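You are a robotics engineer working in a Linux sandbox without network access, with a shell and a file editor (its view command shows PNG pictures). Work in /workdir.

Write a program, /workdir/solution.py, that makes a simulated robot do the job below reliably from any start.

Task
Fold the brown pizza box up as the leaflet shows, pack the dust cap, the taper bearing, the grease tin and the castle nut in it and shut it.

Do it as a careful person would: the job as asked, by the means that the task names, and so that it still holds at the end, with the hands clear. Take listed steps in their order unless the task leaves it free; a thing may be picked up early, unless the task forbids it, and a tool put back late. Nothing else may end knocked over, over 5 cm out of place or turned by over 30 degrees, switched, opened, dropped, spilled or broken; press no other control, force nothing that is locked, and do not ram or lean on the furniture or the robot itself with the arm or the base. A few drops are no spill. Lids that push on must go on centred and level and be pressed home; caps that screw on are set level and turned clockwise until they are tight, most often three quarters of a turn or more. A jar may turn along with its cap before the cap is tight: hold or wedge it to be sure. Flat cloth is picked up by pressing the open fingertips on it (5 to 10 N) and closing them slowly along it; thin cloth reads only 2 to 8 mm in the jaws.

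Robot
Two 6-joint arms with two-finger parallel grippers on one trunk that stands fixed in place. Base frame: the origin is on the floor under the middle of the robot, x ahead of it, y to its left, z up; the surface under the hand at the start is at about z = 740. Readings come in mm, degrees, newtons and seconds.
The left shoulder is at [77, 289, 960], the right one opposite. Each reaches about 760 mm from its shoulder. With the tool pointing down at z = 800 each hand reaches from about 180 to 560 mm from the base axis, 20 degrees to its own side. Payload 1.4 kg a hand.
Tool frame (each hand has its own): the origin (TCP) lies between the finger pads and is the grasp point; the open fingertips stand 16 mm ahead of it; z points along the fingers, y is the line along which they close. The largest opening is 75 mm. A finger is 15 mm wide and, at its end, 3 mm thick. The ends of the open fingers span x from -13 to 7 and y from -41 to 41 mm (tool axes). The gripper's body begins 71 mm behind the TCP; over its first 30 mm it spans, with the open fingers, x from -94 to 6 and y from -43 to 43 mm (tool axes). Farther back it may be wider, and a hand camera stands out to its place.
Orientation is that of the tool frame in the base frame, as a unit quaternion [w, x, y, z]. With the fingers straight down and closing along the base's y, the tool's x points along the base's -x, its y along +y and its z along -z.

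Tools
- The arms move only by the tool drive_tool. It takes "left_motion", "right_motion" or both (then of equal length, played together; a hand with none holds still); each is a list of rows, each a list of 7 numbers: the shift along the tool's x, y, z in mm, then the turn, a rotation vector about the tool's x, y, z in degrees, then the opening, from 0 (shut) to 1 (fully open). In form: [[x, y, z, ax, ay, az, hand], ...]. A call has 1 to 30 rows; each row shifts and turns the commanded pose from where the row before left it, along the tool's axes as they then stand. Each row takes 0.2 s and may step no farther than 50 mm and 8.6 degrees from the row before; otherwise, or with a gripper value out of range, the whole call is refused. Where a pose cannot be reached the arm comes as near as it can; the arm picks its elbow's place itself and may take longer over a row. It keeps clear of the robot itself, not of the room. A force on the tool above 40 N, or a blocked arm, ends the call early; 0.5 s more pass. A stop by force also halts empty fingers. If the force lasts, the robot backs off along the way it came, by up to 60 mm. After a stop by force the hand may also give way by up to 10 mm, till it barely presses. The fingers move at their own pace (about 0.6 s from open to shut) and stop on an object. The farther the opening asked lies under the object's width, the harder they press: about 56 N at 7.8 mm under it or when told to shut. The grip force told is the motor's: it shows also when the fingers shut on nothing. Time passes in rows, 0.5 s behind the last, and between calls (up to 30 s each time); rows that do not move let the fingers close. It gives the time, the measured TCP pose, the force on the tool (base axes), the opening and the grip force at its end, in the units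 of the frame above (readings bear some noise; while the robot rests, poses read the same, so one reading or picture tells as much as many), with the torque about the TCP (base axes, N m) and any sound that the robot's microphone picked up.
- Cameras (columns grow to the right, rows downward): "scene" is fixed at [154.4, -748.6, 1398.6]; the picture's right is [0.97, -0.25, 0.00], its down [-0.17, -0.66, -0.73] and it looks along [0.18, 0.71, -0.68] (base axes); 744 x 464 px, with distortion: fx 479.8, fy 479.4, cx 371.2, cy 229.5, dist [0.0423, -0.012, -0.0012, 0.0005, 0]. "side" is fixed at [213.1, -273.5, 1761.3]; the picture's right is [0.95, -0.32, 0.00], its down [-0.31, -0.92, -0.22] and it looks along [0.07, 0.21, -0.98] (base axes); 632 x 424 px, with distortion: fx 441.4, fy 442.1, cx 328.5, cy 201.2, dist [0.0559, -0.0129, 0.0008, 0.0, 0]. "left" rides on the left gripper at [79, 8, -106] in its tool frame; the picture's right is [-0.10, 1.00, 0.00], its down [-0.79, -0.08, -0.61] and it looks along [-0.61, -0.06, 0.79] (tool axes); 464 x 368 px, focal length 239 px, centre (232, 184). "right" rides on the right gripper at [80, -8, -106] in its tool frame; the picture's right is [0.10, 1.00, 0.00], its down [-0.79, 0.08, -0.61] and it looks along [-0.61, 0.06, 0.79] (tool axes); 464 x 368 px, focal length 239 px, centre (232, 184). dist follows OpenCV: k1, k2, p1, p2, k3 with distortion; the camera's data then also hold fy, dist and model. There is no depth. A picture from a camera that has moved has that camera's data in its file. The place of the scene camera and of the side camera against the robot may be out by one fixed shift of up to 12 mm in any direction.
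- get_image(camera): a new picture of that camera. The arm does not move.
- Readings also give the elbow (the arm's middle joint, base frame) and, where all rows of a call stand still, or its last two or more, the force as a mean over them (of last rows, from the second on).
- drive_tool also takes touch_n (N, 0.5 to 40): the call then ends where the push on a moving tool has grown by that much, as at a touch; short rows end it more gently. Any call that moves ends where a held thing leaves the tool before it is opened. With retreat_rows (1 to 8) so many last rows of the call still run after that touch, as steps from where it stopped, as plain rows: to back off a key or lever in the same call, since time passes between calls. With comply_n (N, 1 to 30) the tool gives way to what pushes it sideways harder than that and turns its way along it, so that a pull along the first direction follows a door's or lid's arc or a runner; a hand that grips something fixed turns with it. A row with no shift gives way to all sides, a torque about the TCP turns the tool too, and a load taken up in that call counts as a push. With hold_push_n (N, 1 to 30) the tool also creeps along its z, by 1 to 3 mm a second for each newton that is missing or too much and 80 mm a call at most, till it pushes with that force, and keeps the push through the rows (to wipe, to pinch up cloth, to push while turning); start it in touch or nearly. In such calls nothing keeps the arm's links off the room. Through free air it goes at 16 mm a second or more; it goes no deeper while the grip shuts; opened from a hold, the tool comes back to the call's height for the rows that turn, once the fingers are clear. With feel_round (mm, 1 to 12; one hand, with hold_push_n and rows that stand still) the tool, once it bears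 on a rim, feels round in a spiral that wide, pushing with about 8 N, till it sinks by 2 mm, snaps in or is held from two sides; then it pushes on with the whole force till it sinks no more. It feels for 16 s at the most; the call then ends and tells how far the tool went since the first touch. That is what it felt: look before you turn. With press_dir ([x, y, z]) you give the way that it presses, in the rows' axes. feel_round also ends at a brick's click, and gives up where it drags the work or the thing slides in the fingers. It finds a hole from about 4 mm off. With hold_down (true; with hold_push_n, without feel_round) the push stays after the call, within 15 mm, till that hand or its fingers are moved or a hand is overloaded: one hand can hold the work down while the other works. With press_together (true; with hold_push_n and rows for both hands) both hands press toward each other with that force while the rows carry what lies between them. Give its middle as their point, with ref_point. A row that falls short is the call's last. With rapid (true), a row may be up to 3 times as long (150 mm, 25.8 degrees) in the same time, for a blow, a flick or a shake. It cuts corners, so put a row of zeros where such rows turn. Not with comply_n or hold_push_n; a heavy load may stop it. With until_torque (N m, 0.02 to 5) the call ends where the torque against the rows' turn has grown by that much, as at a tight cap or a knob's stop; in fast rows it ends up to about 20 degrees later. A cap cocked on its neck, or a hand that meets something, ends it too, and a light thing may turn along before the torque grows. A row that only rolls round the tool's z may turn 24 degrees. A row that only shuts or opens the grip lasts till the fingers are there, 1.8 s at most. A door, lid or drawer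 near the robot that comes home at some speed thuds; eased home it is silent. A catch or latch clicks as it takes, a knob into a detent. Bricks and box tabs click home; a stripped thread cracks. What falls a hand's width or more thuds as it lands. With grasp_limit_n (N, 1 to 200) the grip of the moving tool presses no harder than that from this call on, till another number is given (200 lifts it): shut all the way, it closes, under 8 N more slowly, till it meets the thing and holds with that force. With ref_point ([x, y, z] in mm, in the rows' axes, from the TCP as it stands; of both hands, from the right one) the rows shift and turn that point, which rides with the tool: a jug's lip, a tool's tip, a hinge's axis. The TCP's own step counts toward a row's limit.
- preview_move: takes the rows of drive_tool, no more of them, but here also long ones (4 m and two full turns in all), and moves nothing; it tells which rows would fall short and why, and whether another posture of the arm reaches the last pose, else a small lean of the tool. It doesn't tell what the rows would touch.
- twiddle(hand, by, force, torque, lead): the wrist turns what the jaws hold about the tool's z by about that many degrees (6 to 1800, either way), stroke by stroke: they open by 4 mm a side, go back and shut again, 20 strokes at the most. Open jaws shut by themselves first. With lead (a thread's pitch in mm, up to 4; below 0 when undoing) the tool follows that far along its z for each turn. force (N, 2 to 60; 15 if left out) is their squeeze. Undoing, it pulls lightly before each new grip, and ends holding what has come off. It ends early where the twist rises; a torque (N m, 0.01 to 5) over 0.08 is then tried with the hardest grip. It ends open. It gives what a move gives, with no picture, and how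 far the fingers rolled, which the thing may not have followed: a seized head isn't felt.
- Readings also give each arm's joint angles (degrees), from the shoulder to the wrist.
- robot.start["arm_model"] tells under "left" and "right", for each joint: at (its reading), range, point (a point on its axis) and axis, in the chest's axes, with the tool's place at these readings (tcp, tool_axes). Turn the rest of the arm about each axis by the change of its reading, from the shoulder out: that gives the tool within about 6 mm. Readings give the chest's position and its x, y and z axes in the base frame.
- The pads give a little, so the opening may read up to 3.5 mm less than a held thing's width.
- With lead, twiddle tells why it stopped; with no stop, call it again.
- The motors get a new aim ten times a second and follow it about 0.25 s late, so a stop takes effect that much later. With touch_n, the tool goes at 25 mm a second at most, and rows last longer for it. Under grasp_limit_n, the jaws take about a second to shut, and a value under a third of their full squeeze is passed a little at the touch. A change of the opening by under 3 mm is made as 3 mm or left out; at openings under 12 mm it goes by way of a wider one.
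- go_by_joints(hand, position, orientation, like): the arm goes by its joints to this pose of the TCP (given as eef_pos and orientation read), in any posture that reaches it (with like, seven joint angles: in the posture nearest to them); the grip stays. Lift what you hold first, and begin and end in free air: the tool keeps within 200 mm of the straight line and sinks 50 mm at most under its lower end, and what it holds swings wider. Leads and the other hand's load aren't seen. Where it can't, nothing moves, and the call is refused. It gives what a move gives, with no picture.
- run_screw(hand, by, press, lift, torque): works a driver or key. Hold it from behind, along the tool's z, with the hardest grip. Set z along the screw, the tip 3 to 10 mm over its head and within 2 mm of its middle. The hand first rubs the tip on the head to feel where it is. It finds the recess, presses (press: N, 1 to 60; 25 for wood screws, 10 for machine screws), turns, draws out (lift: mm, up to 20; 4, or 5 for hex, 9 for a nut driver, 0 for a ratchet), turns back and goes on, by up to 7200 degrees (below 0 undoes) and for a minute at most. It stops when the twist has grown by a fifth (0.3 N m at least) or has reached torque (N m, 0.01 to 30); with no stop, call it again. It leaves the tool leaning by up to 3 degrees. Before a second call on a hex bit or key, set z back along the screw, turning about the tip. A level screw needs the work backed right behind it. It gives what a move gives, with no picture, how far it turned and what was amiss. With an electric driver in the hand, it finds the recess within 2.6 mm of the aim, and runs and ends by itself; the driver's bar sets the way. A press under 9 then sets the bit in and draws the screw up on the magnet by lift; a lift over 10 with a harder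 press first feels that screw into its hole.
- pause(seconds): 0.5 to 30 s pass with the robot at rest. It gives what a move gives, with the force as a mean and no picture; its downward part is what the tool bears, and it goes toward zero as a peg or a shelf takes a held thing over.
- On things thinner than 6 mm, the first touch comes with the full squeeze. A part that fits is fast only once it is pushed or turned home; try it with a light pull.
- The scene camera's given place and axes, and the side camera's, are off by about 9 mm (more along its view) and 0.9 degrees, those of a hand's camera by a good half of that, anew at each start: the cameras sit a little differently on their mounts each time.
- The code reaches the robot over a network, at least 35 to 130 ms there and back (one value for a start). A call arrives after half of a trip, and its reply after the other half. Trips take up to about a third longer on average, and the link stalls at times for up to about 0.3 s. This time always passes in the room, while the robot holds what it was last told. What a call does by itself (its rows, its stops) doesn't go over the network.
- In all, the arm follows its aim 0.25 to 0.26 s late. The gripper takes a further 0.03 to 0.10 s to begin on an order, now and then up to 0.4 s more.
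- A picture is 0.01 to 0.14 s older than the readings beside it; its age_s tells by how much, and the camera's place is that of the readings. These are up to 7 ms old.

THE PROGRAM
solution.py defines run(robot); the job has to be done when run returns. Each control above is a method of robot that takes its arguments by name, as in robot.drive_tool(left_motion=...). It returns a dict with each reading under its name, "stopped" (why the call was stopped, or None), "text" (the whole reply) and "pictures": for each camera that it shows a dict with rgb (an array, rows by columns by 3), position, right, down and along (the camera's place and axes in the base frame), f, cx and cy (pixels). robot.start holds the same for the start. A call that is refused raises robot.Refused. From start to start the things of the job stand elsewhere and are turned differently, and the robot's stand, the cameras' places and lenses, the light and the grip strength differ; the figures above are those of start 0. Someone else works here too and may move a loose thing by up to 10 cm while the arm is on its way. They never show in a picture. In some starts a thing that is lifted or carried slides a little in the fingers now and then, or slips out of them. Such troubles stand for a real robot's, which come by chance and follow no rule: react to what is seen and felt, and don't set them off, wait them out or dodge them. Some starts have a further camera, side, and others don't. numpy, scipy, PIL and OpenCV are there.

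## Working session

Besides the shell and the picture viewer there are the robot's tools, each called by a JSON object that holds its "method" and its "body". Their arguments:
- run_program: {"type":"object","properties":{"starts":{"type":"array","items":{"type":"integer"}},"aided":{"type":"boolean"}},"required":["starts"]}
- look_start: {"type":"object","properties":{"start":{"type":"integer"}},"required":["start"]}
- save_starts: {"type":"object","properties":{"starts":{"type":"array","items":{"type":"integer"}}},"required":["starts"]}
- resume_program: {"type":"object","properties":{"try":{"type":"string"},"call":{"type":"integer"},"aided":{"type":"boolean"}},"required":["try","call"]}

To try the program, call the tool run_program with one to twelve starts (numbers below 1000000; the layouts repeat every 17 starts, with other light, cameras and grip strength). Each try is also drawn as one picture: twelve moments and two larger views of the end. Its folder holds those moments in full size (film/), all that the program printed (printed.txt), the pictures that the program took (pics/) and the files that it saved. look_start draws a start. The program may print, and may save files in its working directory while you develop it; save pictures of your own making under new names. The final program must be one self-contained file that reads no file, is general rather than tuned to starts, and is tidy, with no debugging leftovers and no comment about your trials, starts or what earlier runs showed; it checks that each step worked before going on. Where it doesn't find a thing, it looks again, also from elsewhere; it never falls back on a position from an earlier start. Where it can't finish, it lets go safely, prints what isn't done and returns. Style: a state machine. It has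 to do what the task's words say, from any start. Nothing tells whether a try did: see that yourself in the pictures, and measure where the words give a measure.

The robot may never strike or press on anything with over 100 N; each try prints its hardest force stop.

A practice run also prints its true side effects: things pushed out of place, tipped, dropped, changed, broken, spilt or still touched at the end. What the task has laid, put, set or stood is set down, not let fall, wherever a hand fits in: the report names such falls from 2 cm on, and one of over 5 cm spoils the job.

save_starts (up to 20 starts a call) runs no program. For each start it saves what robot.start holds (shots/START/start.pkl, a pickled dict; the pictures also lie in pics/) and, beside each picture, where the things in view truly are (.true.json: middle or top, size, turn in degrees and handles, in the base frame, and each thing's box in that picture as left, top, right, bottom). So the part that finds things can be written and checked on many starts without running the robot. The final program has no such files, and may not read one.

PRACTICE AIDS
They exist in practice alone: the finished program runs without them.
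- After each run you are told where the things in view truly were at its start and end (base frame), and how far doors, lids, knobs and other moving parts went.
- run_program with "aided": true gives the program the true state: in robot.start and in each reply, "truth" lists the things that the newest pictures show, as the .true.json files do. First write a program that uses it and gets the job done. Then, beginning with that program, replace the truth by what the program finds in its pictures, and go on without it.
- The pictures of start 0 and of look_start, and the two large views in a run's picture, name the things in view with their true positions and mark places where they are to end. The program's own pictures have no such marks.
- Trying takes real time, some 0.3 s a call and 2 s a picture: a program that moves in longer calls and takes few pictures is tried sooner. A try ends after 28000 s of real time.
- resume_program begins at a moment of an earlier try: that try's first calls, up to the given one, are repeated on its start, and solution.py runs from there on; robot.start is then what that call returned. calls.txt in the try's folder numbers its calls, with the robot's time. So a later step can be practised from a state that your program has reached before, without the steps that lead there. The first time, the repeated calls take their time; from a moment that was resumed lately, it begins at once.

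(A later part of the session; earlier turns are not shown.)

```bash
cd /workdir; sed -n 400,800p w/job.py
```

```text
    def release_box(self):
        arm = self.front
        if arm.holds:
            free, arm.holds = arm.aim.but(grip=36, force=NO_FORCE), None
            self.go(arm, free, free, free.but(UP * 60))

    def slew(self, goal, tilt=0.0):
        """Carry the held box until it lies like goal, and tip it about its front edge."""
        self.box = Box(*goal.centre[:2], goal.yaw, goal.flip, self.box.angles)
        self.worked()
        flat, pivot = self.box_grip(goal), self.at(0, -90.5)
        turn = rotation(np.cross(self.box.direction(REARWARD), UP) * tilt)
        self.go(self.front, Way(pivot + turn @ (flat.tip - pivot), turn @ flat.turn, 0, -2 * UP), mm=12, degrees=4)

    def lid_way(self, angle, length, back=0.0, lever=110):
        """Shut fingers under the lid's end, or against its outside, when back wall and lid are bent by angle in all."""
        edge = hinge_of_lid(min(angle, 90)) + length * slope(angle)
        under = edge - vec(14, 22.6)
        behind = edge - np.interp(angle, (70, 110), (24, length - lever)) * slope(angle) - 4 * slope(angle + 90)
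        tip = under + np.interp(angle, (45, 65), (0, 1)) * (behind - under)
        return Way(self.at(0, *tip + vec(back, 0)), self.held((0, -1, -1), NEARWARD), 0, pace=16)

    def raise_lid(self, peak):
        """Tip the held box so that the lid leaves the table, get under it, and carry it up past the upright."""
        arm = self.rear
        self.slew(self.box, tilt=12)
        self.travel(arm, self.lid_way(8, 212, 38))
        self.go(arm, self.lid_way(8, 212))
        self.worked({"back": 39, "lid": 13, "flap": 0})
        self.slew(self.box)
        self.go(arm, *[self.lid_way(a, 212) for a in np.linspace(8, peak, 16)[1:]])
        self.dwell()
        self.trace(arm, "lid", 0)
        self.go(arm, *[self.lid_way(a, 212) for a in np.linspace(peak, 62, 8)[1:]], self.lid_way(62, 212, 30))

    # ---- the parts
    def part_grip(self, place, heading, lean):
        """The fingertips on the floor about a part, leaning towards the camera's side, which lies at this heading."""
        side = vec(*slope(heading), 0)
        turn = axes(-UP - side * tan(lean), side)
        floor = CARD if (np.abs(self.box.local(place)[:2]) < 84).all() else 0.0
        return Way(place + UP * (floor + toe(turn)) - 6 * tan(lean) * side, turn, OPEN)

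    def best_grip(self, name, place, arms, leans, opening=OPEN):
        """The arm, heading and lean that leave most room about a part at this place, and how much that is."""
        obstacles = self.obstacles(but=name)
        cloud = obstacles.data[obstacles.data[:, 2] > TABLE + 8]
        obstacles, choices = cKDTree(cloud), []
        for arm in arms:
            to_shoulder = np.degrees(np.arctan2(*(arm.points[0] - place)[1::-1]))
            for lean in leans:
                for turned in range(-105, 106, 15) if lean == 0 else (-30, -15, 0, 15, 30):
                    way = self.part_grip(place, to_shoulder + turned, lean).but(grip=opening)
                    ways = [way, way.but(UP * 30), way.but(UP * 70)]
                    room = min(arm.leeway(ways), self.gap(arm, ways, obstacles) + 4, 14)
                    choices.append((room - abs(lean) / 8 - abs(turned) / 60, room, arm, to_shoulder + turned, lean))
        return max(choices, key=lambda choice: choice[0])[1:]

    def locate(self, name):
        """Look at a part from close by; if it is not there, all over the table."""
        for views in (SURVEY, SECOND_SURVEY, SURVEY, ()):
            place = self.parts[name]
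            arm = self.body.arms[bool(place[1] < 0)]
            sides = [rotation(UP * turned) @ unit((arm.points[0] - place) * LEVEL) for turned in (0, 45, -45, 85, -85)]
            self.park(self.body.other(arm))
            picture = self.view(arm, place, *[(place + far * side + UP * high, side)
                                              for far, high in ((70, 270), (130, 270), (200, 290), (270, 310)) for side in sides], aside=16)
            if self.sight_part(name, [picture], 170):
                if norm(self.parts[name] - place) < 30:
                    return
            else:
                self.sight_part(name, self.survey(views), 1400)
        raise Trouble(f"the {name} is not to be seen")

    def land(self, arm, way, heights):
        """Go down through these heights over a waypoint until the fingers bear; gives the height just before that."""
        for height in heights:
            self.go(arm, way.but(UP * height), mm=4)
            if arm.load[2] > self.BEARING:
                return height + 1.5
        return height

    def pick(self, name, arms, leans, deeper):
        """Take a part and lift it a little. Gives the arm and its lean."""
        room, arm, heading, lean = self.best_grip(name, self.parts[name], arms, leans)
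        self.expect(room > 0, f"there is no room to take the {name}")
        way = self.part_grip(self.parts[name], heading, lean)
        self.park(self.body.other(arm))
        self.travel(arm, way.but(UP * 22))
        self.spare_height = self.land(arm, way, (14, 6, 3, *np.arange(1, -deeper - 1.5, -2)))
        self.expect(self.spare_height < 8, f"a finger has come down on the {name}")
        way = way.but(UP * self.spare_height)
        self.go(arm, *[way.but(grip=0)] * 4, grasp_limit_n=35)
        self.trace(arm, f"pick{lean}", arm.now.tip[2] - TABLE)
        self.expect(20 < arm.width < 62, f"the {name} is not in the jaws")
        arm.holds, self.source = name, way.but(-UP * self.spare_height)
        self.go(arm, way.but(UP * 14, grip=0), mm=4)
        self.expect(20 < arm.width < 62, f"the {name} has slipped out")
        return arm, lean

    def put(self, arm, way, clear):
        """Set the held part down."""
        name = arm.holds
        self.travel(arm, way.but(UP * 12, grip=0), clear)
        way = way.but(UP * self.land(arm, way.but(grip=0), self.spare_height + vec(5, 1.5)))
        self.trace(arm, "put", arm.now.tip[2] - TABLE)
        self.expect(20 < arm.width < 62, f"the {name} has slipped out")
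        free, arm.holds = way.but(grip=min(OPEN, arm.width + 10)), None
        self.go(arm, free, free, free, free.but(UP * 70))

    def carry(self, name, places, leans, clear, deeper):
        """Bring a part to the first of these places at which there is room for the hand."""
        self.locate(name)
        arms = sorted(self.body.arms, key=lambda arm: norm(arm.points[0] - self.parts[name]))[:1]
        arm, lean = self.pick(name, arms, leans, deeper)
        for place in places:
            room, _, heading, _ = self.best_grip(name, place, [arm], [lean])
            if room > 2:
                self.trace(arm, f"to{self.box.local(place)[:2].round()}h{heading:.0f}", room)
                self.put(arm, self.part_grip(place, heading, lean), clear)
                self.parts[name] = place
                return
        raise Trouble(f"there is no room to set the {name} down")

    # ---- shutting
    def close_lid(self):
        """One hand brings the lid over; the other tucks the flap in while the first backs the box."""
        front, rear = self.front, self.rear
        back, lid, flap = (self.box.angles[name] for name in ("back", "lid", "flap"))

        def tuck(gape, bent, push=0.0, slack=0.0, down=0.0):
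            """One fingertip on the lid, which gapes by this angle, and one on the flap."""
            along, drop = slope(180 - gape), slope(180 + bent - gape)
            crease = hinge_of_lid(90) + 168 * along
            upper = crease - 20 * along + 1.5 * slope(90 - gape)
            lower = crease + 23 * drop + 1.5 * slope(90 + bent - gape)
            across, grip = unit(upper - lower), norm(upper - lower) + slack
            return Way(self.at(-8, *(upper - across * grip / 2)), self.held((0, across[1], -across[0]), NEARWARD), grip,
                       self.box.direction((0, push, -down)), 5)

        def press(gape, lean, down):
            upper = vec(89, 54) + 148 * slope(180 - gape)
            return Way(self.at(-8, *(upper - slope(lean) * 15)), self.held((0, *slope(lean - 90)), NEARWARD), 30, -down * UP, 5)

        def stop(end, gap, push=0.0):
            return Way(self.at(-8 * (end < 0), end * (92.5 + gap), 28), self.held((0, -end, -1), NEARWARD), 0,
                       self.box.direction((0, -end * push, 0)))

        self.travel(front, stop(-1, 12))
        self.go(front, stop(-1, 0), mm=5)
        edge = WALL * slope(back) + 168 * slope(back + lid)
        first = np.degrees(np.arctan2(edge[1], edge[0])) - 3
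        self.travel(rear, self.lid_way(first, 168, 38), clear=edge[1] + 70)
        self.worked({"back": 90, "lid": 90, "flap": 90})
        self.go(rear, *[self.lid_way(a, 168, lever=90) for a in np.linspace(first, 125, 13)],
                *[self.lid_way(a, 168, lever=90).but(pace=6) for a in (135, 145, 152, 158)])
        self.trace(rear, f"lid{(rear.now.tip - rear.aim.tip).round()}", 0)
        self.go(front, stop(-1, 30), stop(-1, 35).but(UP * 95), tuck(22, flap, slack=8).but(UP * 14), tuck(22, flap))
        self.go(rear, rear.aim.but(self.box.direction((0, 20, 20))), stop(1, 22).but(UP * 60), stop(1, 22), stop(1, 0).but(pace=5))
        self.trace(front, "backed", 0)
        bents = np.linspace(flap, 110, 7)[1:]
        pushes = np.interp(bents, (flap, 110), (1, 7))
        self.body.move({front: [tuck(22, b, p) for b, p in zip(bents, pushes)], rear: [stop(1, 0, p) for p in pushes]})
        self.trace(front, "tuck", 0)
        self.go(front, *[tuck(g, 108, 7, down=d) for g, d in ((18, 0), (15, 1), (12, 2), (9, 3), (7, 3))])
        self.trace(front, "in", 0)
        self.body.move({front: [press(7, lean, 3) for lean in (40, 30, 20, 12)], rear: [stop(1, 0, 2)]})
        self.go(front, *[press(g, 12, d) for g, d in ((4, 4), (2, 6), (0, 8), (0, 12), (0, 12))])
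        self.dwell()
        self.trace(front, "down", 0)
        self.go(front, press(0, 12, 0), press(0, 12, 0).but(UP * 60))
        self.go(rear, stop(1, 25), stop(1, 25).but(UP * 70))

    def press_lid(self):
        way = Way(self.at(0, -58, 52.5), self.held(-UP, FRONTWARD), 50)
        self.travel(self.front, way.but(UP * 22), clear=90)
        self.worked({"back": 90, "lid": 90})
        self.go(self.front, *[way.but(force=-push * UP) for push in (1, 1)], mm=4)
        self.dwell()
        self.trace(self.front, "pressed", self.front.now.tip[2] - TABLE)
        self.go(self.front, way.but(UP * 10), way.but(UP * 50, pace=20), mm=4)

    def let_go(self):
        """Set down what is held, open the jaws and draw both hands back and up."""
        for arm in self.body.arms:
            if arm.holds in PARTS and arm.width > 20:
                self.put(arm, self.source, 40)
        paths = {}
        for arm in self.body.arms:
            arm.holds, free = None, arm.now.but(grip=min(OPEN, arm.width + 18))
            arm.settle(free.grip)
            away = [free.but(UP * up - back * free.turn[:, 2]) for back, up in ((0, 0), (0, 2), (25, 6), (40, 25), (45, 55))]
            paths[arm] = [free] + [way for way in away if free.tip[2] < TABLE + 200 and arm.reaches(way)]
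        self.body.move(paths, mm=12)
        if self.box:
            self.worked()


# ------------------------------------------------------------ state machine

EARS = {-1: ("far front ear", "near front ear"), 1: ("far back ear", "near back ear")}
SLOTS = [(33, -31), (-33, -31), (33, 35), (-33, 35)]


class Job(Hands):
    """Each state looks, and either does one piece of work and stays, or finds its part done and names the next."""

    PATIENCE = 8
    STATES = {"finding": "find the things", "clearing": "clear a place for folding", "placing": "bring the blank within reach",
              "sides": "fold the sides up", "ears": "fold the ears in", "front_wall": "roll the front wall over",
              "back_wall": "fold the back wall up", "wings": "fold the wings in", "flap": "fold the flap in",
              "packing": "pack the parts", "shutting": "shut the lid"}

    def __init__(self, robot):
        super().__init__(robot)
        self.tries, self.packed = Counter(), set()

    def run(self, state="finding"):
        while state != "done":
            try:
                state = getattr(self, state)()
            except (Trouble, self.robot.Refused) as trouble:
                print(f"{state}: {trouble}")
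                self.tries["trouble", state] += 1
                self.recover()
                if self.tries["trouble", state] > self.PATIENCE or isinstance(trouble, Hopeless):
                    todo = list(self.STATES.values())[list(self.STATES).index(state):]
                    print("Not done: " + ", ".join(todo) + ".")
                    break
        self.recover(self.park)

    def recover(self, how=None):
        for _ in range(3):
            try:
                return (how or self.let_go)()
            except (Trouble, self.robot.Refused) as trouble:
                print(f"drawing back: {trouble}")
                how = self.let_go

    def attempt(self, what, most):
        """Counts a try at something, and gives the number of earlier ones."""
        self.tries[what] += 1
        if self.tries[what] > most:
            raise Hopeless(f"{most} tries at the {what} have failed")
        return self.tries[what] - 1

    def home(self, least_x=376.0, yaw=0.0):
        """The pose in which the box is worked on."""
        flip = self.box.flip
        return Box(np.clip(self.edge + 75, least_x, 410), -59 * flip, yaw * flip, flip)

    def astray(self, goal, mm=14, degrees=5):
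        return norm(self.box.centre - goal.centre) > mm or abs(self.box.yaw - goal.yaw) > degrees

    def square_up(self):
        """Look, and bring the box back to its working pose if it has strayed."""
        self.look()
        while self.astray(self.home()):
            self.attempt("box's place", 12)
            self.drag(self.home())
            self.look()

    def finding(self):
        self.attempt("search", 4)
        self.box, self.parts = self.find_blank(), {}
        self.calibrate(10, 35)
        self.find_parts()
        self.worked()
        return "clearing"

    def clearing(self):
        home = self.home()
        moves = dict(zip(("x", "y"), home.centre - self.box.centre), yaw=home.yaw - self.box.yaw)
        swept = [self.box.changed({name: share * move for name, move in moves.items()}).cloud() for share in np.linspace(0, 1, 9)]
        needed = cKDTree(np.vstack([*swept, [home.point(p) for p in grid((-150, -290), (151, 401), 15, 0).reshape(-1, 3)]]))
        for name, place in self.parts.items():
            arm = self.body.arms[bool(place[1] < 0)]
            if needed.query(place)[0] < 45 or norm((place - arm.points[0])[:2]) > 470:
                others = cKDTree([other for other in self.parts.values() if other is not place])
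                spots = grid((260, 300), (500, 600), 15, TABLE).reshape(-1, 3) * vec(1, arm.side, 1)
                spots = spots[(needed.query(spots)[0] > 60) & (others.query(spots)[0] > 95) & (self.not_table.query(spots)[0] > 60)]
                spots = sorted(spots, key=lambda spot: norm(spot[:2] - (360, 390 * arm.side)))
                self.carry(name, spots[:12], (0, 15, -15, 28, -25, 40), 35, 1.5 * min(3, self.attempt(name, 6)))
                return "clearing"
        return "placing"

    def placing(self):
        self.square_up()
        self.calibrate(10, 15)
        return "sides"

    def sides(self):
        self.square_up()
        for name in SIDES:
            angle = self.box.angles[name]
            if angle > 90.5 - 1.5 * self.tries[f"{name} side"]:
                continue
            if angle > 4:
                self.bend(name, 160 + 3 * min(2, self.attempt(f"{name} side", 6)))
            else:
                self.attempt(f"{name} crease", 6)
                self.prise() if name == "near" else self.start_far_side()
            return "sides"
        return "ears"

    def ears(self):
        self.square_up()
        for end, names in EARS.items():
            names = [name for name in names if self.box.angles[name] < 72]
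            if names:
                self.attempt("ears", 8)
                self.turn_ears(end, names, 153)
                return "ears"
        return "front_wall"

    def front_wall(self):
        if self.body.clicks >= 2:
            self.locked = ("near", "far", "near front ear", "far front ear", "front", "top", "inner")
            self.box.angles.update(dict.fromkeys(self.locked, 90.0))
            self.doubts = {}
            return "back_wall"
        self.square_up()
        self.attempt("front wall", 6)
        if self.box.angles["front"] < 8:
            self.start_front()
        else:
            self.roll_over()
            self.seat()
        return "front_wall"

    def back_wall(self):
        self.look()
        if self.box.angles["back"] + self.box.angles["lid"] > 30:
            return "wings"
        self.attempt("back wall", 4)
        self.take_box()
        self.slew(self.home())
        self.raise_lid(125)
        self.slew(self.home(397, 23))
        return "back_wall"

    def hold_at(self, goal):
        """Look at the box, held in this pose."""
        if not self.front.holds or self.astray(goal):
            if not self.front.holds:
                self.look()
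            self.take_box()
            self.slew(goal)
        self.look()

    def wings(self):
        self.hold_at(self.home(397, 23))
        for side in ("far", "near"):
            name = f"{side} wing"
            if self.box.angles[name] < 88 - 2 * self.tries[name]:
                self.turn_wing(side, 161 + 3 * min(2, self.attempt(name, 5)))
                return "wings"
        return "flap"

    def flap(self):
        self.hold_at(self.home(390, -3))
        if self.box.angles["flap"] < 45:
            self.attempt("flap", 4)
            self.turn_flap(112)
            return "flap"
        self.release_box()
        return "packing"

    def packing(self):
        self.look()
        for name in PARTS:
            if name not in self.packed:
                end = np.sign(self.box.local(self.parts[name])[1])
                slots = [self.at(*slot) for slot in sorted(SLOTS, key=lambda slot: -slot[1] * end)]
                slots = [slot for slot in slots if all(norm(slot - self.parts[other]) > 52 for other in self.packed)]
                self.carry(name, slots, (0,), 70, 1.5 * min(3, self.attempt(f"packing of the {name}", 6)))
                self.packed.add(name)
                return "packing"
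        self.worked()
        return "shutting"

    def shutting(self):
        self.look()
        shut = self.box.angles["back"] + self.box.angles["lid"]
        if shut > 173 and self.tries["last press"]:
            return "done"
        if shut > 168:
            self.attempt("last press", 3)
            self.press_lid()
        else:
            self.attempt("lid", 5)
            self.close_lid()
        return "shutting"


def run(robot):
    Job(robot).run()
```

```bash
cd /workdir; cat w/room.py; cat w/dev.py
```

```text
from sight import *

# ------------------------------------------------------- moving and looking

PARTS = {"dust cap": "steel", "taper bearing": "steel", "grease tin": "red", "castle nut": "brass"}

# Views of the table for the left hand: the camera's x and y, those of the place it faces, and the hand's heading.
SURVEY = ((190, 200, 290, 200, -0.7), (360, 200, 580, 200, -0.7), (360, 320, 690, 220, -0.7), (360, 320, 690, 420, -0.7),
          (190, 320, 410, 320, 0))
SECOND_SURVEY = ((190, 80, 290, 80, -0.7), (360, 200, 690, 100, -0.7), (360, 320, 690, 320, 0), (190, 440, 290, 440, 0.7),
                 (190, 200, 410, 300, -0.7))


def wall_points(ys, feet, lean, top):
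    return np.array([(foot + lean * height, y, TABLE + height) for y, foot in zip(ys, feet) for height in range(0, top, 12)])


def first_best(choices, merit, enough):
    """The first choice whose merit is enough, or else the best."""
    best = None
    for choice in choices:
        value = merit(choice)
        if value >= enough:
            return choice
        best = (value, choice) if best is None or value > best[0] else best
    return best[1]


class Worker:
    """Knows what is in the room, gets the hands about in it, and looks at it."""

    def __init__(self, robot):
        self.robot, self.body = robot, Body(robot)
        self.calibration = Calibration(self.body.arms)
        self.box, self.doubts, self.locked, self.measured = None, {}, (), False
        self.parts = {}
        self.edge = self.table = self.not_table = None
        self.wall = wall_points(np.arange(-700, 700, 12), np.full(120, 530), 0.33, 270)

    @staticmethod
    def expect(holds, otherwise):
        if not holds:
            raise Trouble(otherwise)

    # ---- the box's frame
    @property
    def front(self):
        """The arm on the side of the front wall."""
        return self.body.arms[self.box.flip > 0]

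    @property
    def rear(self):
        return self.body.other(self.front)

    def at(self, u, v, w=0.0):
        return self.box.point(vec(u, v, w))

    def held(self, z, x):
        return axes(self.box.direction(z), self.box.direction(x))

    def leaning(self, side, lean, outward=(0, 0, 0), tilt=0.0):
        """Tool axes for a hand that leans to its camera's side, and tilts outward."""
        return self.held(-UP - vec(*side) * tan(lean) - vec(*outward) * tan(tilt) / cos(lean), side)

    # ---- moving
    def go(self, arm, *ways, **options):
        self.body.move({arm: list(ways)}, **options)

    def obstacles(self, box=True, but=None):
        """Points on the things that a hand must keep clear of."""
        held = [arm.holds for arm in self.body.arms]
        parts = [place + vec(24 * cos(a), 24 * sin(a), 18) for name, place in self.parts.items()
                 if name != but and name not in held for a in range(0, 360, 30)]
        return cKDTree(np.vstack([self.wall, *parts, *([self.box.cloud()] if self.box and box else [])]))

    def gap(self, arm, ways, obstacles):
        """How near the hand comes, along waypoints, to the obstacles or the other hand."""
        other = self.body.other(arm)
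        theirs, joints, least = other.balls(other.aim, other.aim_joints)[0], arm.aim_joints * vec(1, 1, 1, 1, 1, 0), 99.0
        for way in ways:
            balls, joints = arm.balls(way, joints)
            apart = np.linalg.norm(balls[:, None, :3] - theirs[:, :3], axis=2) - theirs[:, 3]
            least = min(least, (np.minimum(obstacles.query(balls[:, :3])[0], apart.min(1)) - balls[:, 3]).min())
        return least

    def route(self, arm, way, clear):
        """Up, across and down to a waypoint, as low as is safe, if need be by way of the hand's resting place."""
        start, obstacles, best = arm.aim.but(force=NO_FORCE), self.obstacles(), (-np.inf, [])
        for stops in ([], [self.rest(arm)]):
            for more_up, more_down in ((0, 0), (30, 30), (90, 0), (0, 90), (70, 70), (120, 120), (170, 170)):
                lifted = start.but(UP * max(0.0, TABLE + clear + more_up - start.tip[2]))
                above = way.but(UP * max(0.0, TABLE + clear + more_down - way.tip[2]))
                legs = [lifted, *stops, above]
                path = [lifted, *[step.but(grip=way.grip) for a, b in zip(legs, legs[1:]) for step in arm.swing(a, b)]]
                safety = min(3 * arm.leeway(path[1:]), self.gap(arm, path[1:-1], obstacles), 12.0)
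                if safety > best[0] + 0.5:
                    best = safety, path
                if safety == 12.0:
                    break
            if best[0] > 6:
                break
        self.expect(best[0] > 0, f"the {arm.name} hand finds no free way to {way.tip.round()}")
        above = best[1][-1].tip[2] - way.tip[2]
        return best[1] + [way.but(UP * min(above, 12.0)), way.but(pace=4)] * bool(above > 0)

    def travel(self, arm, way, clear=70.0):
        self.go(arm, *self.route(arm, way, clear))

    def rest(self, arm):
        return Way(vec(290, arm.side * 340, TABLE + 200), axes(-UP, vec(-1, 0.5 * arm.side, 0)), arm.aim.grip)

    def park(self, *arms):
        """Bring the given hands, or all empty ones, to their resting places."""
        for arm in arms or [arm for arm in self.body.arms if not arm.holds]:
            if norm(arm.aim.tip - self.rest(arm).tip) > 5:
                self.travel(arm, self.rest(arm).but(grip=0))

    # ---- looking
    def picture(self, camera):
        """A new picture from a hand's camera, or from a fixed one given by its name."""
        arm = None if isinstance(camera, str) else camera
        name = arm.name if arm else camera
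        picture = Picture(self.robot.get_image(camera=name)["pictures"][name], arm)
        if arm:
            other = self.body.other(arm)
            picture.hide(other.balls(other.now, other.joints)[0])
        return picture

    def view(self, arm, target, *choices, aside=26):
        """A picture of target, which lies aside degrees off the fingers' direction. Each choice is a place for the
        camera and the side of the hand that it is on; the first is taken for which there is room, or one near it."""
        ways, obstacles = [], self.obstacles()
        for nearer, inward in ((0, 0), (20, 0), (-25, 0), (0, 40), (45, 0), (0, 80), (45, 80), (0, 140), (45, 140), (45, 200)):
            for eye, side in choices:
                eye = eye + inward * unit((arm.points[0] - eye) * LEVEL)
                sight = unit(target - eye)
                outward = unit(side - sight * (side @ sight))
                turn = axes(sight * cos(aside) + outward * sin(aside), outward)
                ways.append(Way(eye + nearer * sight - turn @ arm.mount[0], turn, 0))
        self.travel(arm, first_best(ways, lambda way: min(3 * arm.leeway([way]), self.gap(arm, [way], obstacles)), 20))
        return self.picture(arm)

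    def find_blank(self):
        """Search all pictures for the flat blank, whichever way its lid points."""
        self.park()
        cameras = [name for name in ("scene", "side") if name in self.robot.start["pictures"]]
        pictures = [self.picture(camera) for camera in cameras]
        for views in ((), SURVEY[:1], SECOND_SURVEY[:2]):
            pictures += self.survey(views)
            box, score = max((search(Box(410, 0, 0, flip), picture, 240, 90, 20) for flip in (1, -1) for picture in pictures),
                             key=lambda found: found[1])
            if score > 0.45:
                return box
        raise Trouble("the blank is not to be seen")

    def varied_views(self, arm, count, margin):
        """Poses as varied as those of the work, from which the hand's camera sees much of the blank."""
        chance, obstacles, ways = np.random.default_rng(int(self.body.reply["time"])), self.obstacles(), []
        lens = Picture(self.robot.start["pictures"][arm.name], arm)
        for _ in range(4000):
            tip = vec(chance.uniform(260, 460), arm.side * chance.uniform(-90, 300), TABLE + chance.uniform(50 + margin, 200))
            heading = arm.side * chance.uniform(-45, 110)
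            way = Way(tip, axes(vec(*chance.uniform(-0.7, 0.7, 2), -1), vec(-cos(heading), sin(heading), 0)), 0)
            if 3 * arm.leeway([way]) < margin or self.gap(arm, [way], obstacles) < margin:
                continue
            lens.eye, lens.turn = way.tip + way.turn @ arm.mount[0], way.turn @ arm.mount[1]
            if np.isfinite(lens.sample(lens.tone, lens.project(self.box.outline(lens.eye)[2])[None])).sum() > 130:
                ways.append(way)
            if len(ways) == count:
                break
        return sorted(ways, key=lambda way: way.turn[1, 0] * arm.side)

    def calibrate(self, count, margin):
        """Show each camera the flat blank from several poses; the first arm looks again last, in case the blank was
        moved meanwhile."""
        first, second = self.body.arms
        self.park()
        self.calibration.begin(self.box)
        added = []
        for arm, views in ((first, count - 2), (second, count), (first, 2)):
            for way in self.varied_views(arm, views, margin):
                self.travel(arm, way)
                added.append(self.calibration.add(arm, self.picture(arm)))
                self.box = self.calibration.places[-1].changed({})
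                for each in self.body.arms:
                    each.aim = Way(*each.true_pose(each.aim_joints), each.aim.grip)
            self.park(arm)
        good = self.calibration.solve()[len(self.calibration.views) - sum(added):] < 3
        agreed = good.sum() >= max(1.4 * count, 0.85 * len(good)) and any(added[-2:]) and good[-1]
        if not agreed:
            self.calibration.forget()
        self.expect(agreed, "the views of the blank do not agree")
        self.measured = True

    def survey(self, views):
        """Pictures of the table from both hands."""
        pictures = []
        for arm in self.body.arms:
            pictures += [self.view(arm, vec(to_x, arm.side * to_y, TABLE),
                                   (vec(x, arm.side * y, TABLE + 370), vec(-1, arm.side * heading, 0)))
                         for x, y, to_x, to_y, heading in views]
            self.park(arm)
        return pictures

    def things(self, pictures, low=(130, -640), high=(780, 640)):
        return gather([spot for picture in pictures for spot in spot_parts(picture, self.box, low, high)])

    def find_parts(self):
        """Find the four parts, the table's near edge, and what stands at its back."""
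        pictures = []
        for views in (SURVEY, SECOND_SURVEY):
            pictures += self.survey(views)
            things, parts = self.things(pictures), {}
            for colour in set(PARTS.values()):
                names = [name for name in PARTS if PARTS[name] == colour]
                alike = sorted([thing for thing in things if thing[0] == colour][:len(names)], key=lambda thing: thing[2])
                parts.update({name: thing[1] for name, thing in zip(names, alike)})
            if len(parts) == len(PARTS):
                self.parts = parts
                return self.map_table(pictures)
        raise Trouble("not all four parts are to be seen")

    def map_table(self, pictures):
        points = grid((90, -720), (900, 720), 6, TABLE)
        bare = np.any([np.abs(picture.sample(picture.tone, picture.plan_view(points, 2))) < TABLE_TONE
                       for picture in pictures], 0)
        first = (bare.mean(1) > 0.3).argmax()
        bare |= cKDTree(self.box.cloud()).query(points)[0] < 16
        bare |= cKDTree(list(self.parts.values())).query(points)[0] < 54
        bare = ndimage.binary_closing(bare, iterations=2)
        bare[:first] = False
        feet = points[first + 40 + bare[first + 40:].argmin(0), 0, 0]
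        inside, broad = np.abs(points[0, :, 1]) < 600, ndimage.grey_closing(feet, 45)
        narrow = inside & (feet < broad - 20)
        self.edge, self.not_table = points[first, 0, 0] + 8, cKDTree(points[~bare])
        self.wall = np.vstack([wall_points(points[0, inside, 1], broad[inside], 0.33, 270),
                               *wall_points(points[0, narrow, 1], feet[narrow], 0, 150)])
        rim = np.c_[np.minimum(feet[inside] - 15, 700), points[0, inside, 1:]]
        self.table = np.vstack([rim, rim[::-1] * vec(0, 1, 1) + vec(self.edge + 10, 0, 0)])

    def sight_part(self, name, pictures, reach):
        """Tells whether the pictures show the part within reach of where it was, and notes its place."""
        was, others = self.parts[name], [place for other, place in self.parts.items() if other != name]
        low, high = np.maximum(was[:2] - reach, (self.edge - 60, -700)), np.minimum(was[:2] + reach, (800, 700))
        for colour, place, _ in self.things(pictures, low, high):
            if norm(place - was) < 25 or (colour == PARTS[name] and all(norm(place - other) > 35 for other in others)):
                self.parts[name] = place
                return True
        return False

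    def worked(self, angles=()):
        """Note the angles at which creases should be left; they and the box's place are to be measured again."""
        self.doubts = {**{name: self.box.angles[name] for name in angles}, **self.doubts}
        self.box.angles.update(angles)
        self.measured = False

    def box_views(self):
        """For each view: the arm, the camera's place, and the place it faces."""
        if 3 < self.box.angles["back"] + self.box.angles["lid"] < 160:
            return [(self.rear, (-190, 200, 320), (0, 200, 80)), (self.rear, (-130, 410, 320), (0, 190, 80)),
                    (self.rear, (30, 420, 310), (0, 200, 90)), (self.front, (-80, -220, 300), (0, 40, 30))]
        return [(self.front, (40, -240, 280), (0, -50, 20)), (self.front, (-130, -200, 290), (0, -50, 20)),
                (self.rear, (-110, 220, 290), (0, 20, 20)), (self.rear, (40, 240, 270), (0, 0, 20))]

    def look(self):
        """Measure where the box lies and how far its creases are bent."""
        for _ in range(3):
            if self.measured:
                return
            pictures = [self.picture(arm) for arm in self.body.arms if arm.holds]
            for arm in self.body.arms:
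                if not arm.holds:
                    pictures += [self.view(arm, self.at(*target), (self.at(*eye), self.at(*eye[:2]) - self.at(*target[:2])))
                                 for hand, eye, target in self.box_views() if hand is arm]
                    self.park(arm)
            self.measure(pictures)
        self.expect(self.measured, "the box is not as expected")

    def measure(self, pictures):
        sighting = Sighting(pictures, self.table)
        box = sighting.measure(self.box, self.doubts, self.locked)
        if sighting.share(box) < 0.85:
            found = max((search(self.box, picture, 130, 40, 10) for picture in pictures), key=lambda found: found[1])[0]
            box = max(box, sighting.measure(found, self.doubts, self.locked), key=sighting.share)
        self.measured = sighting.share(box) > 0.8 and norm(box.centre - self.box.centre) < 45
        self.box = box
        if self.measured:
            self.doubts = {}
        else:
            self.worked({name: angle for name, angle in box.angles.items() if name not in self.locked})
"""development harness: records pictures with truth, prints states"""
import pickle, os, traceback, time
from job import *
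np.set_printoptions(precision=1,suppress=True,linewidth=200)
TRUTH={'near':'left side','far':'right side','near wing':'left lid wing','far wing':'right lid wing','flap':'lid flap','near front ear':'left front ear','far front ear':'right front ear','near back ear':'left back ear','far back ear':'right back ear','front':'front wall','top':'wall top','inner':'inner wall','back':'back wall','lid':'lid'}
SHORT={'near':'N','far':'F','near wing':'nw','far wing':'fw','flap':'fl','near front ear':'nf','far front ear':'ff','near back ear':'nb','far back ear':'fb','front':'W','top':'T','inner':'I','back':'B','lid':'L'}
def true_box(K,wall):
    b=K['']; flip=-1 if abs(b['yaw'])>90 else 1; A={}
    for n,t in TRUTH.items():
        if flip<0: t=t.replace('left','X').replace('right','left').replace('X','right')
        A[n]=K.get(t,{}).get('now',0)
    A['back']=wall
    return Box(*b['centre'][:2],wrap(b['yaw']+90*(1-flip)),flip,A)
class Spy:
    def __init__(s,r): s.r=r; s.start=r.start; s.K={}; s.n=0; s.wall=0; s.upd(r.start); s.Refused=r.Refused; s.shots=[]; s.looks=[]; s.points={}; s.tag=''; s.job=None
    def upd(s,r):
        new={t['name'].replace('brown pizza box','').strip():t for t in r.get('truth',[])}; s.K.update(new); s.fresh=set(new)
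        if '' in new:
            b=new['']; loc=lambda p:rotation(-UP*b['yaw'])@(np.array(p)-b['centre'])
            lid=s.K.get('lid',{}).get('now',0); x=vec(51+168*cos(lid),168*sin(lid))
            if 'back wall' in new: s.wall=new['back wall']['now']
            elif 'pivot' in new.get('lid',{}): p=loc(new['lid']['pivot']); s.wall=float(np.degrees(np.arctan2(p[2],p[1]-89)))
            elif 'pivot' in new.get('lid flap',{}): p=loc(new['lid flap']['pivot']); s.wall=float(np.degrees(np.arctan2(p[2],p[1]-89)-np.arctan2(x[1],x[0])))
    def truth(s): return true_box(s.K,s.wall) if '' in s.K else None
    def __getattr__(s,k):
        def f(**kw):
            r=getattr(s.r,k)(**kw); s.n+=1; s.upd(r)
            if k=='get_image' and 'pictures' in r:
                c=kw['camera']; s.shots.append(dict(n=s.n,tag=s.tag,cam=c,shot=r['pictures'][c],reply={a:b for a,b in s.job.body.reply.items() if a not in('pictures','text','truth')},K=dict(s.K),wall=s.wall,errors={a.name:a.errors for a in s.job.body.arms},box=s.job.box and (*s.job.box.centre[:2],s.job.box.yaw,s.job.box.flip,dict(s.job.box.angles))))
            for l in r['text'].split('\n'):
                if any(w in l for w in('sound','click','heard','leant','thud')): print('>'+l[:60],end=' ')
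            return r
        return f
class Dev(Job):
    """true angles if s.cheat; checkpoints at each state"""
    cheat=True; until=None; verbose=(); PATIENCE=2
    def trace(s,arm,tag='',x=0):
        if s.state in s.verbose or 'all' in s.verbose: print(f'{tag}({x:.0f} w{arm.width:.0f} F{arm.load[2]:.0f})',end=' ')
    def measure(s,pictures):
        T=s.robot.truth(); doubts=dict(s.doubts); e=dict(n=s.robot.n,count=len(pictures),prior=(*s.box.centre[:2],s.box.yaw,s.box.flip,dict(s.box.angles)),doubts=doubts,locked=s.locked,table=s.table,state=s.state,K=dict(s.robot.K),wall=s.robot.wall); s.robot.looks.append(e)
        Job.measure(s,pictures); box=s.box; e['result']=(*box.centre[:2],box.yaw,box.flip,dict(box.angles)); out=[f'[{s.robot.n}'+'?'*(not s.measured)]
        if not doubts or 'pose' in s.verbose: out+=[*box.centre[:2].round().astype(int),round(box.yaw)]
        if T:
            g=s.gauge(box,T); names=[n for n in T.angles if (n in doubts and (abs(T.angles[n])>3 or abs(box.angles[n])>3)) or abs(T.angles[n]-box.angles[n])>4]
            if max(abs(g[0]),abs(g[1]),2*abs(g[2]))>2.9: out.append('e%.0f,%.0f,%.1f'%g)
            out+=[f'{SHORT[n]}{T.angles[n]:.0f}'+(f'{box.angles[n]-T.angles[n]:+.0f}' if abs(box.angles[n]-T.angles[n])>1.9 else '') for n in names]
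        else: out+=[f'{SHORT[n]}{box.angles[n]:.0f}' for n in doubts]
        print(*out,end='] ')
    def gauge(s,box,T):
        if s.ref is None: return 0,0,0
        B,R=s.ref; return (*(B.local(box.centre)-R.local(T.centre))[:2],box.yaw-B.yaw-T.yaw+R.yaw)
    def calibrate(s,*a):
        s.robot.tag='cal'; Job.calibrate(s,*a); s.robot.tag=''; T=s.robot.truth(); print(f'cal{len(s.calibration.views)}',end=' ')
        if T: s.ref=s.box.changed({}),T
    def find_parts(s):
        s.robot.tag='survey'; Job.find_parts(s); s.robot.tag=''; print('edge',round(s.edge),'foot',round(s.wall[:,0].min()),*[s.perr(n) for n in PARTS],end=' ')
    def perr(s,n):
        if s.ref is None or n not in s.robot.K: return ''
        B,R=s.ref; return n.split()[1][:3]+'%.0f,%.0f'%tuple((B.local(s.parts[n])-R.local(np.array(s.robot.K[n]['centre'])))[:2])
    def locate(s,n):
        s.robot.tag='part'; Job.locate(s,n); s.robot.tag=''; print(s.perr(n),end=' ')
    def wrapped(s,name):
        def f():
            if name!=s.state: print(f'\n#{s.robot.n} {name} t{s.body.reply["time"]:.0f}',end=' ',flush=True)
            s.state=name
            if name==s.until: return 'done'
            r=s.robot; s.robot=s.body.robot=None; keep={k:v for k,v in s.__dict__.items() if k not in s.STATES}
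            r.points[r.n]=pickle.dumps((keep,name,r.K,r.wall)); s.robot=s.body.robot=r
            return getattr(type(s),name)(s)
        return f
def play(robot,resume=None,cls=None,state=None,**opts):
    """resume=(run,call)"""
    spy=Spy(robot); cls=cls or Dev; first='finding'
    if resume:
        D=load(resume[0]); j=cls.__new__(cls); keep,first,spy.K,spy.wall=pickle.loads(D['points'][resume[1]]); j.__dict__.update(keep); spy.n=resume[1]; spy.start=D['start']; j.robot=j.body.robot=spy
        for k in('cheat','until','verbose'): j.__dict__.pop(k,None)
    else: j=cls(spy); j.ref=None; j.last={}
    j.__dict__.update(opts); j.state=None; spy.job=j; t=time.process_time()
    for name in j.STATES: setattr(j,name,j.wrapped(name))
    try: j.run(state or first)
    except Exception as e: print('\nERR',repr(e)[:300],[(f.name,f.lineno) for f in traceback.extract_tb(e.__traceback__)][1:])
    print(f'\nend #{spy.n} t{j.body.reply["time"]:.0f} cpu{time.process_time()-t:.0f}')
    for e in spy.shots: e['shot']=dict(e['shot'])
    pickle.dump(dict(start=spy.start,shots=spy.shots,looks=spy.looks,points=spy.points),open('shots.pkl','wb'))
def load(run):
    import glob
    return pickle.load(open(glob.glob(f'/workdir/runs/{run:03d}_*/shots.pkl' if isinstance(run,int) else f'/workdir/runs/{run}/shots.pkl')[0],'rb'))
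def picture(D,e,errors=None):
    if e['cam'] in('scene','side'): return Picture(e['shot'])
    a=Arm(D['start'],e['cam']); a.errors=(errors or e['errors'])[e['cam']]; a.read(e['reply']); P=Picture(e['shot'],a)
    b=Arm(D['start'],'left' if e['cam']=='right' else 'right'); b.errors=(errors or e['errors'])[b.name]; b.read(e['reply']); P.hide(b.balls(b.now,b.joints)[0]); return P
```

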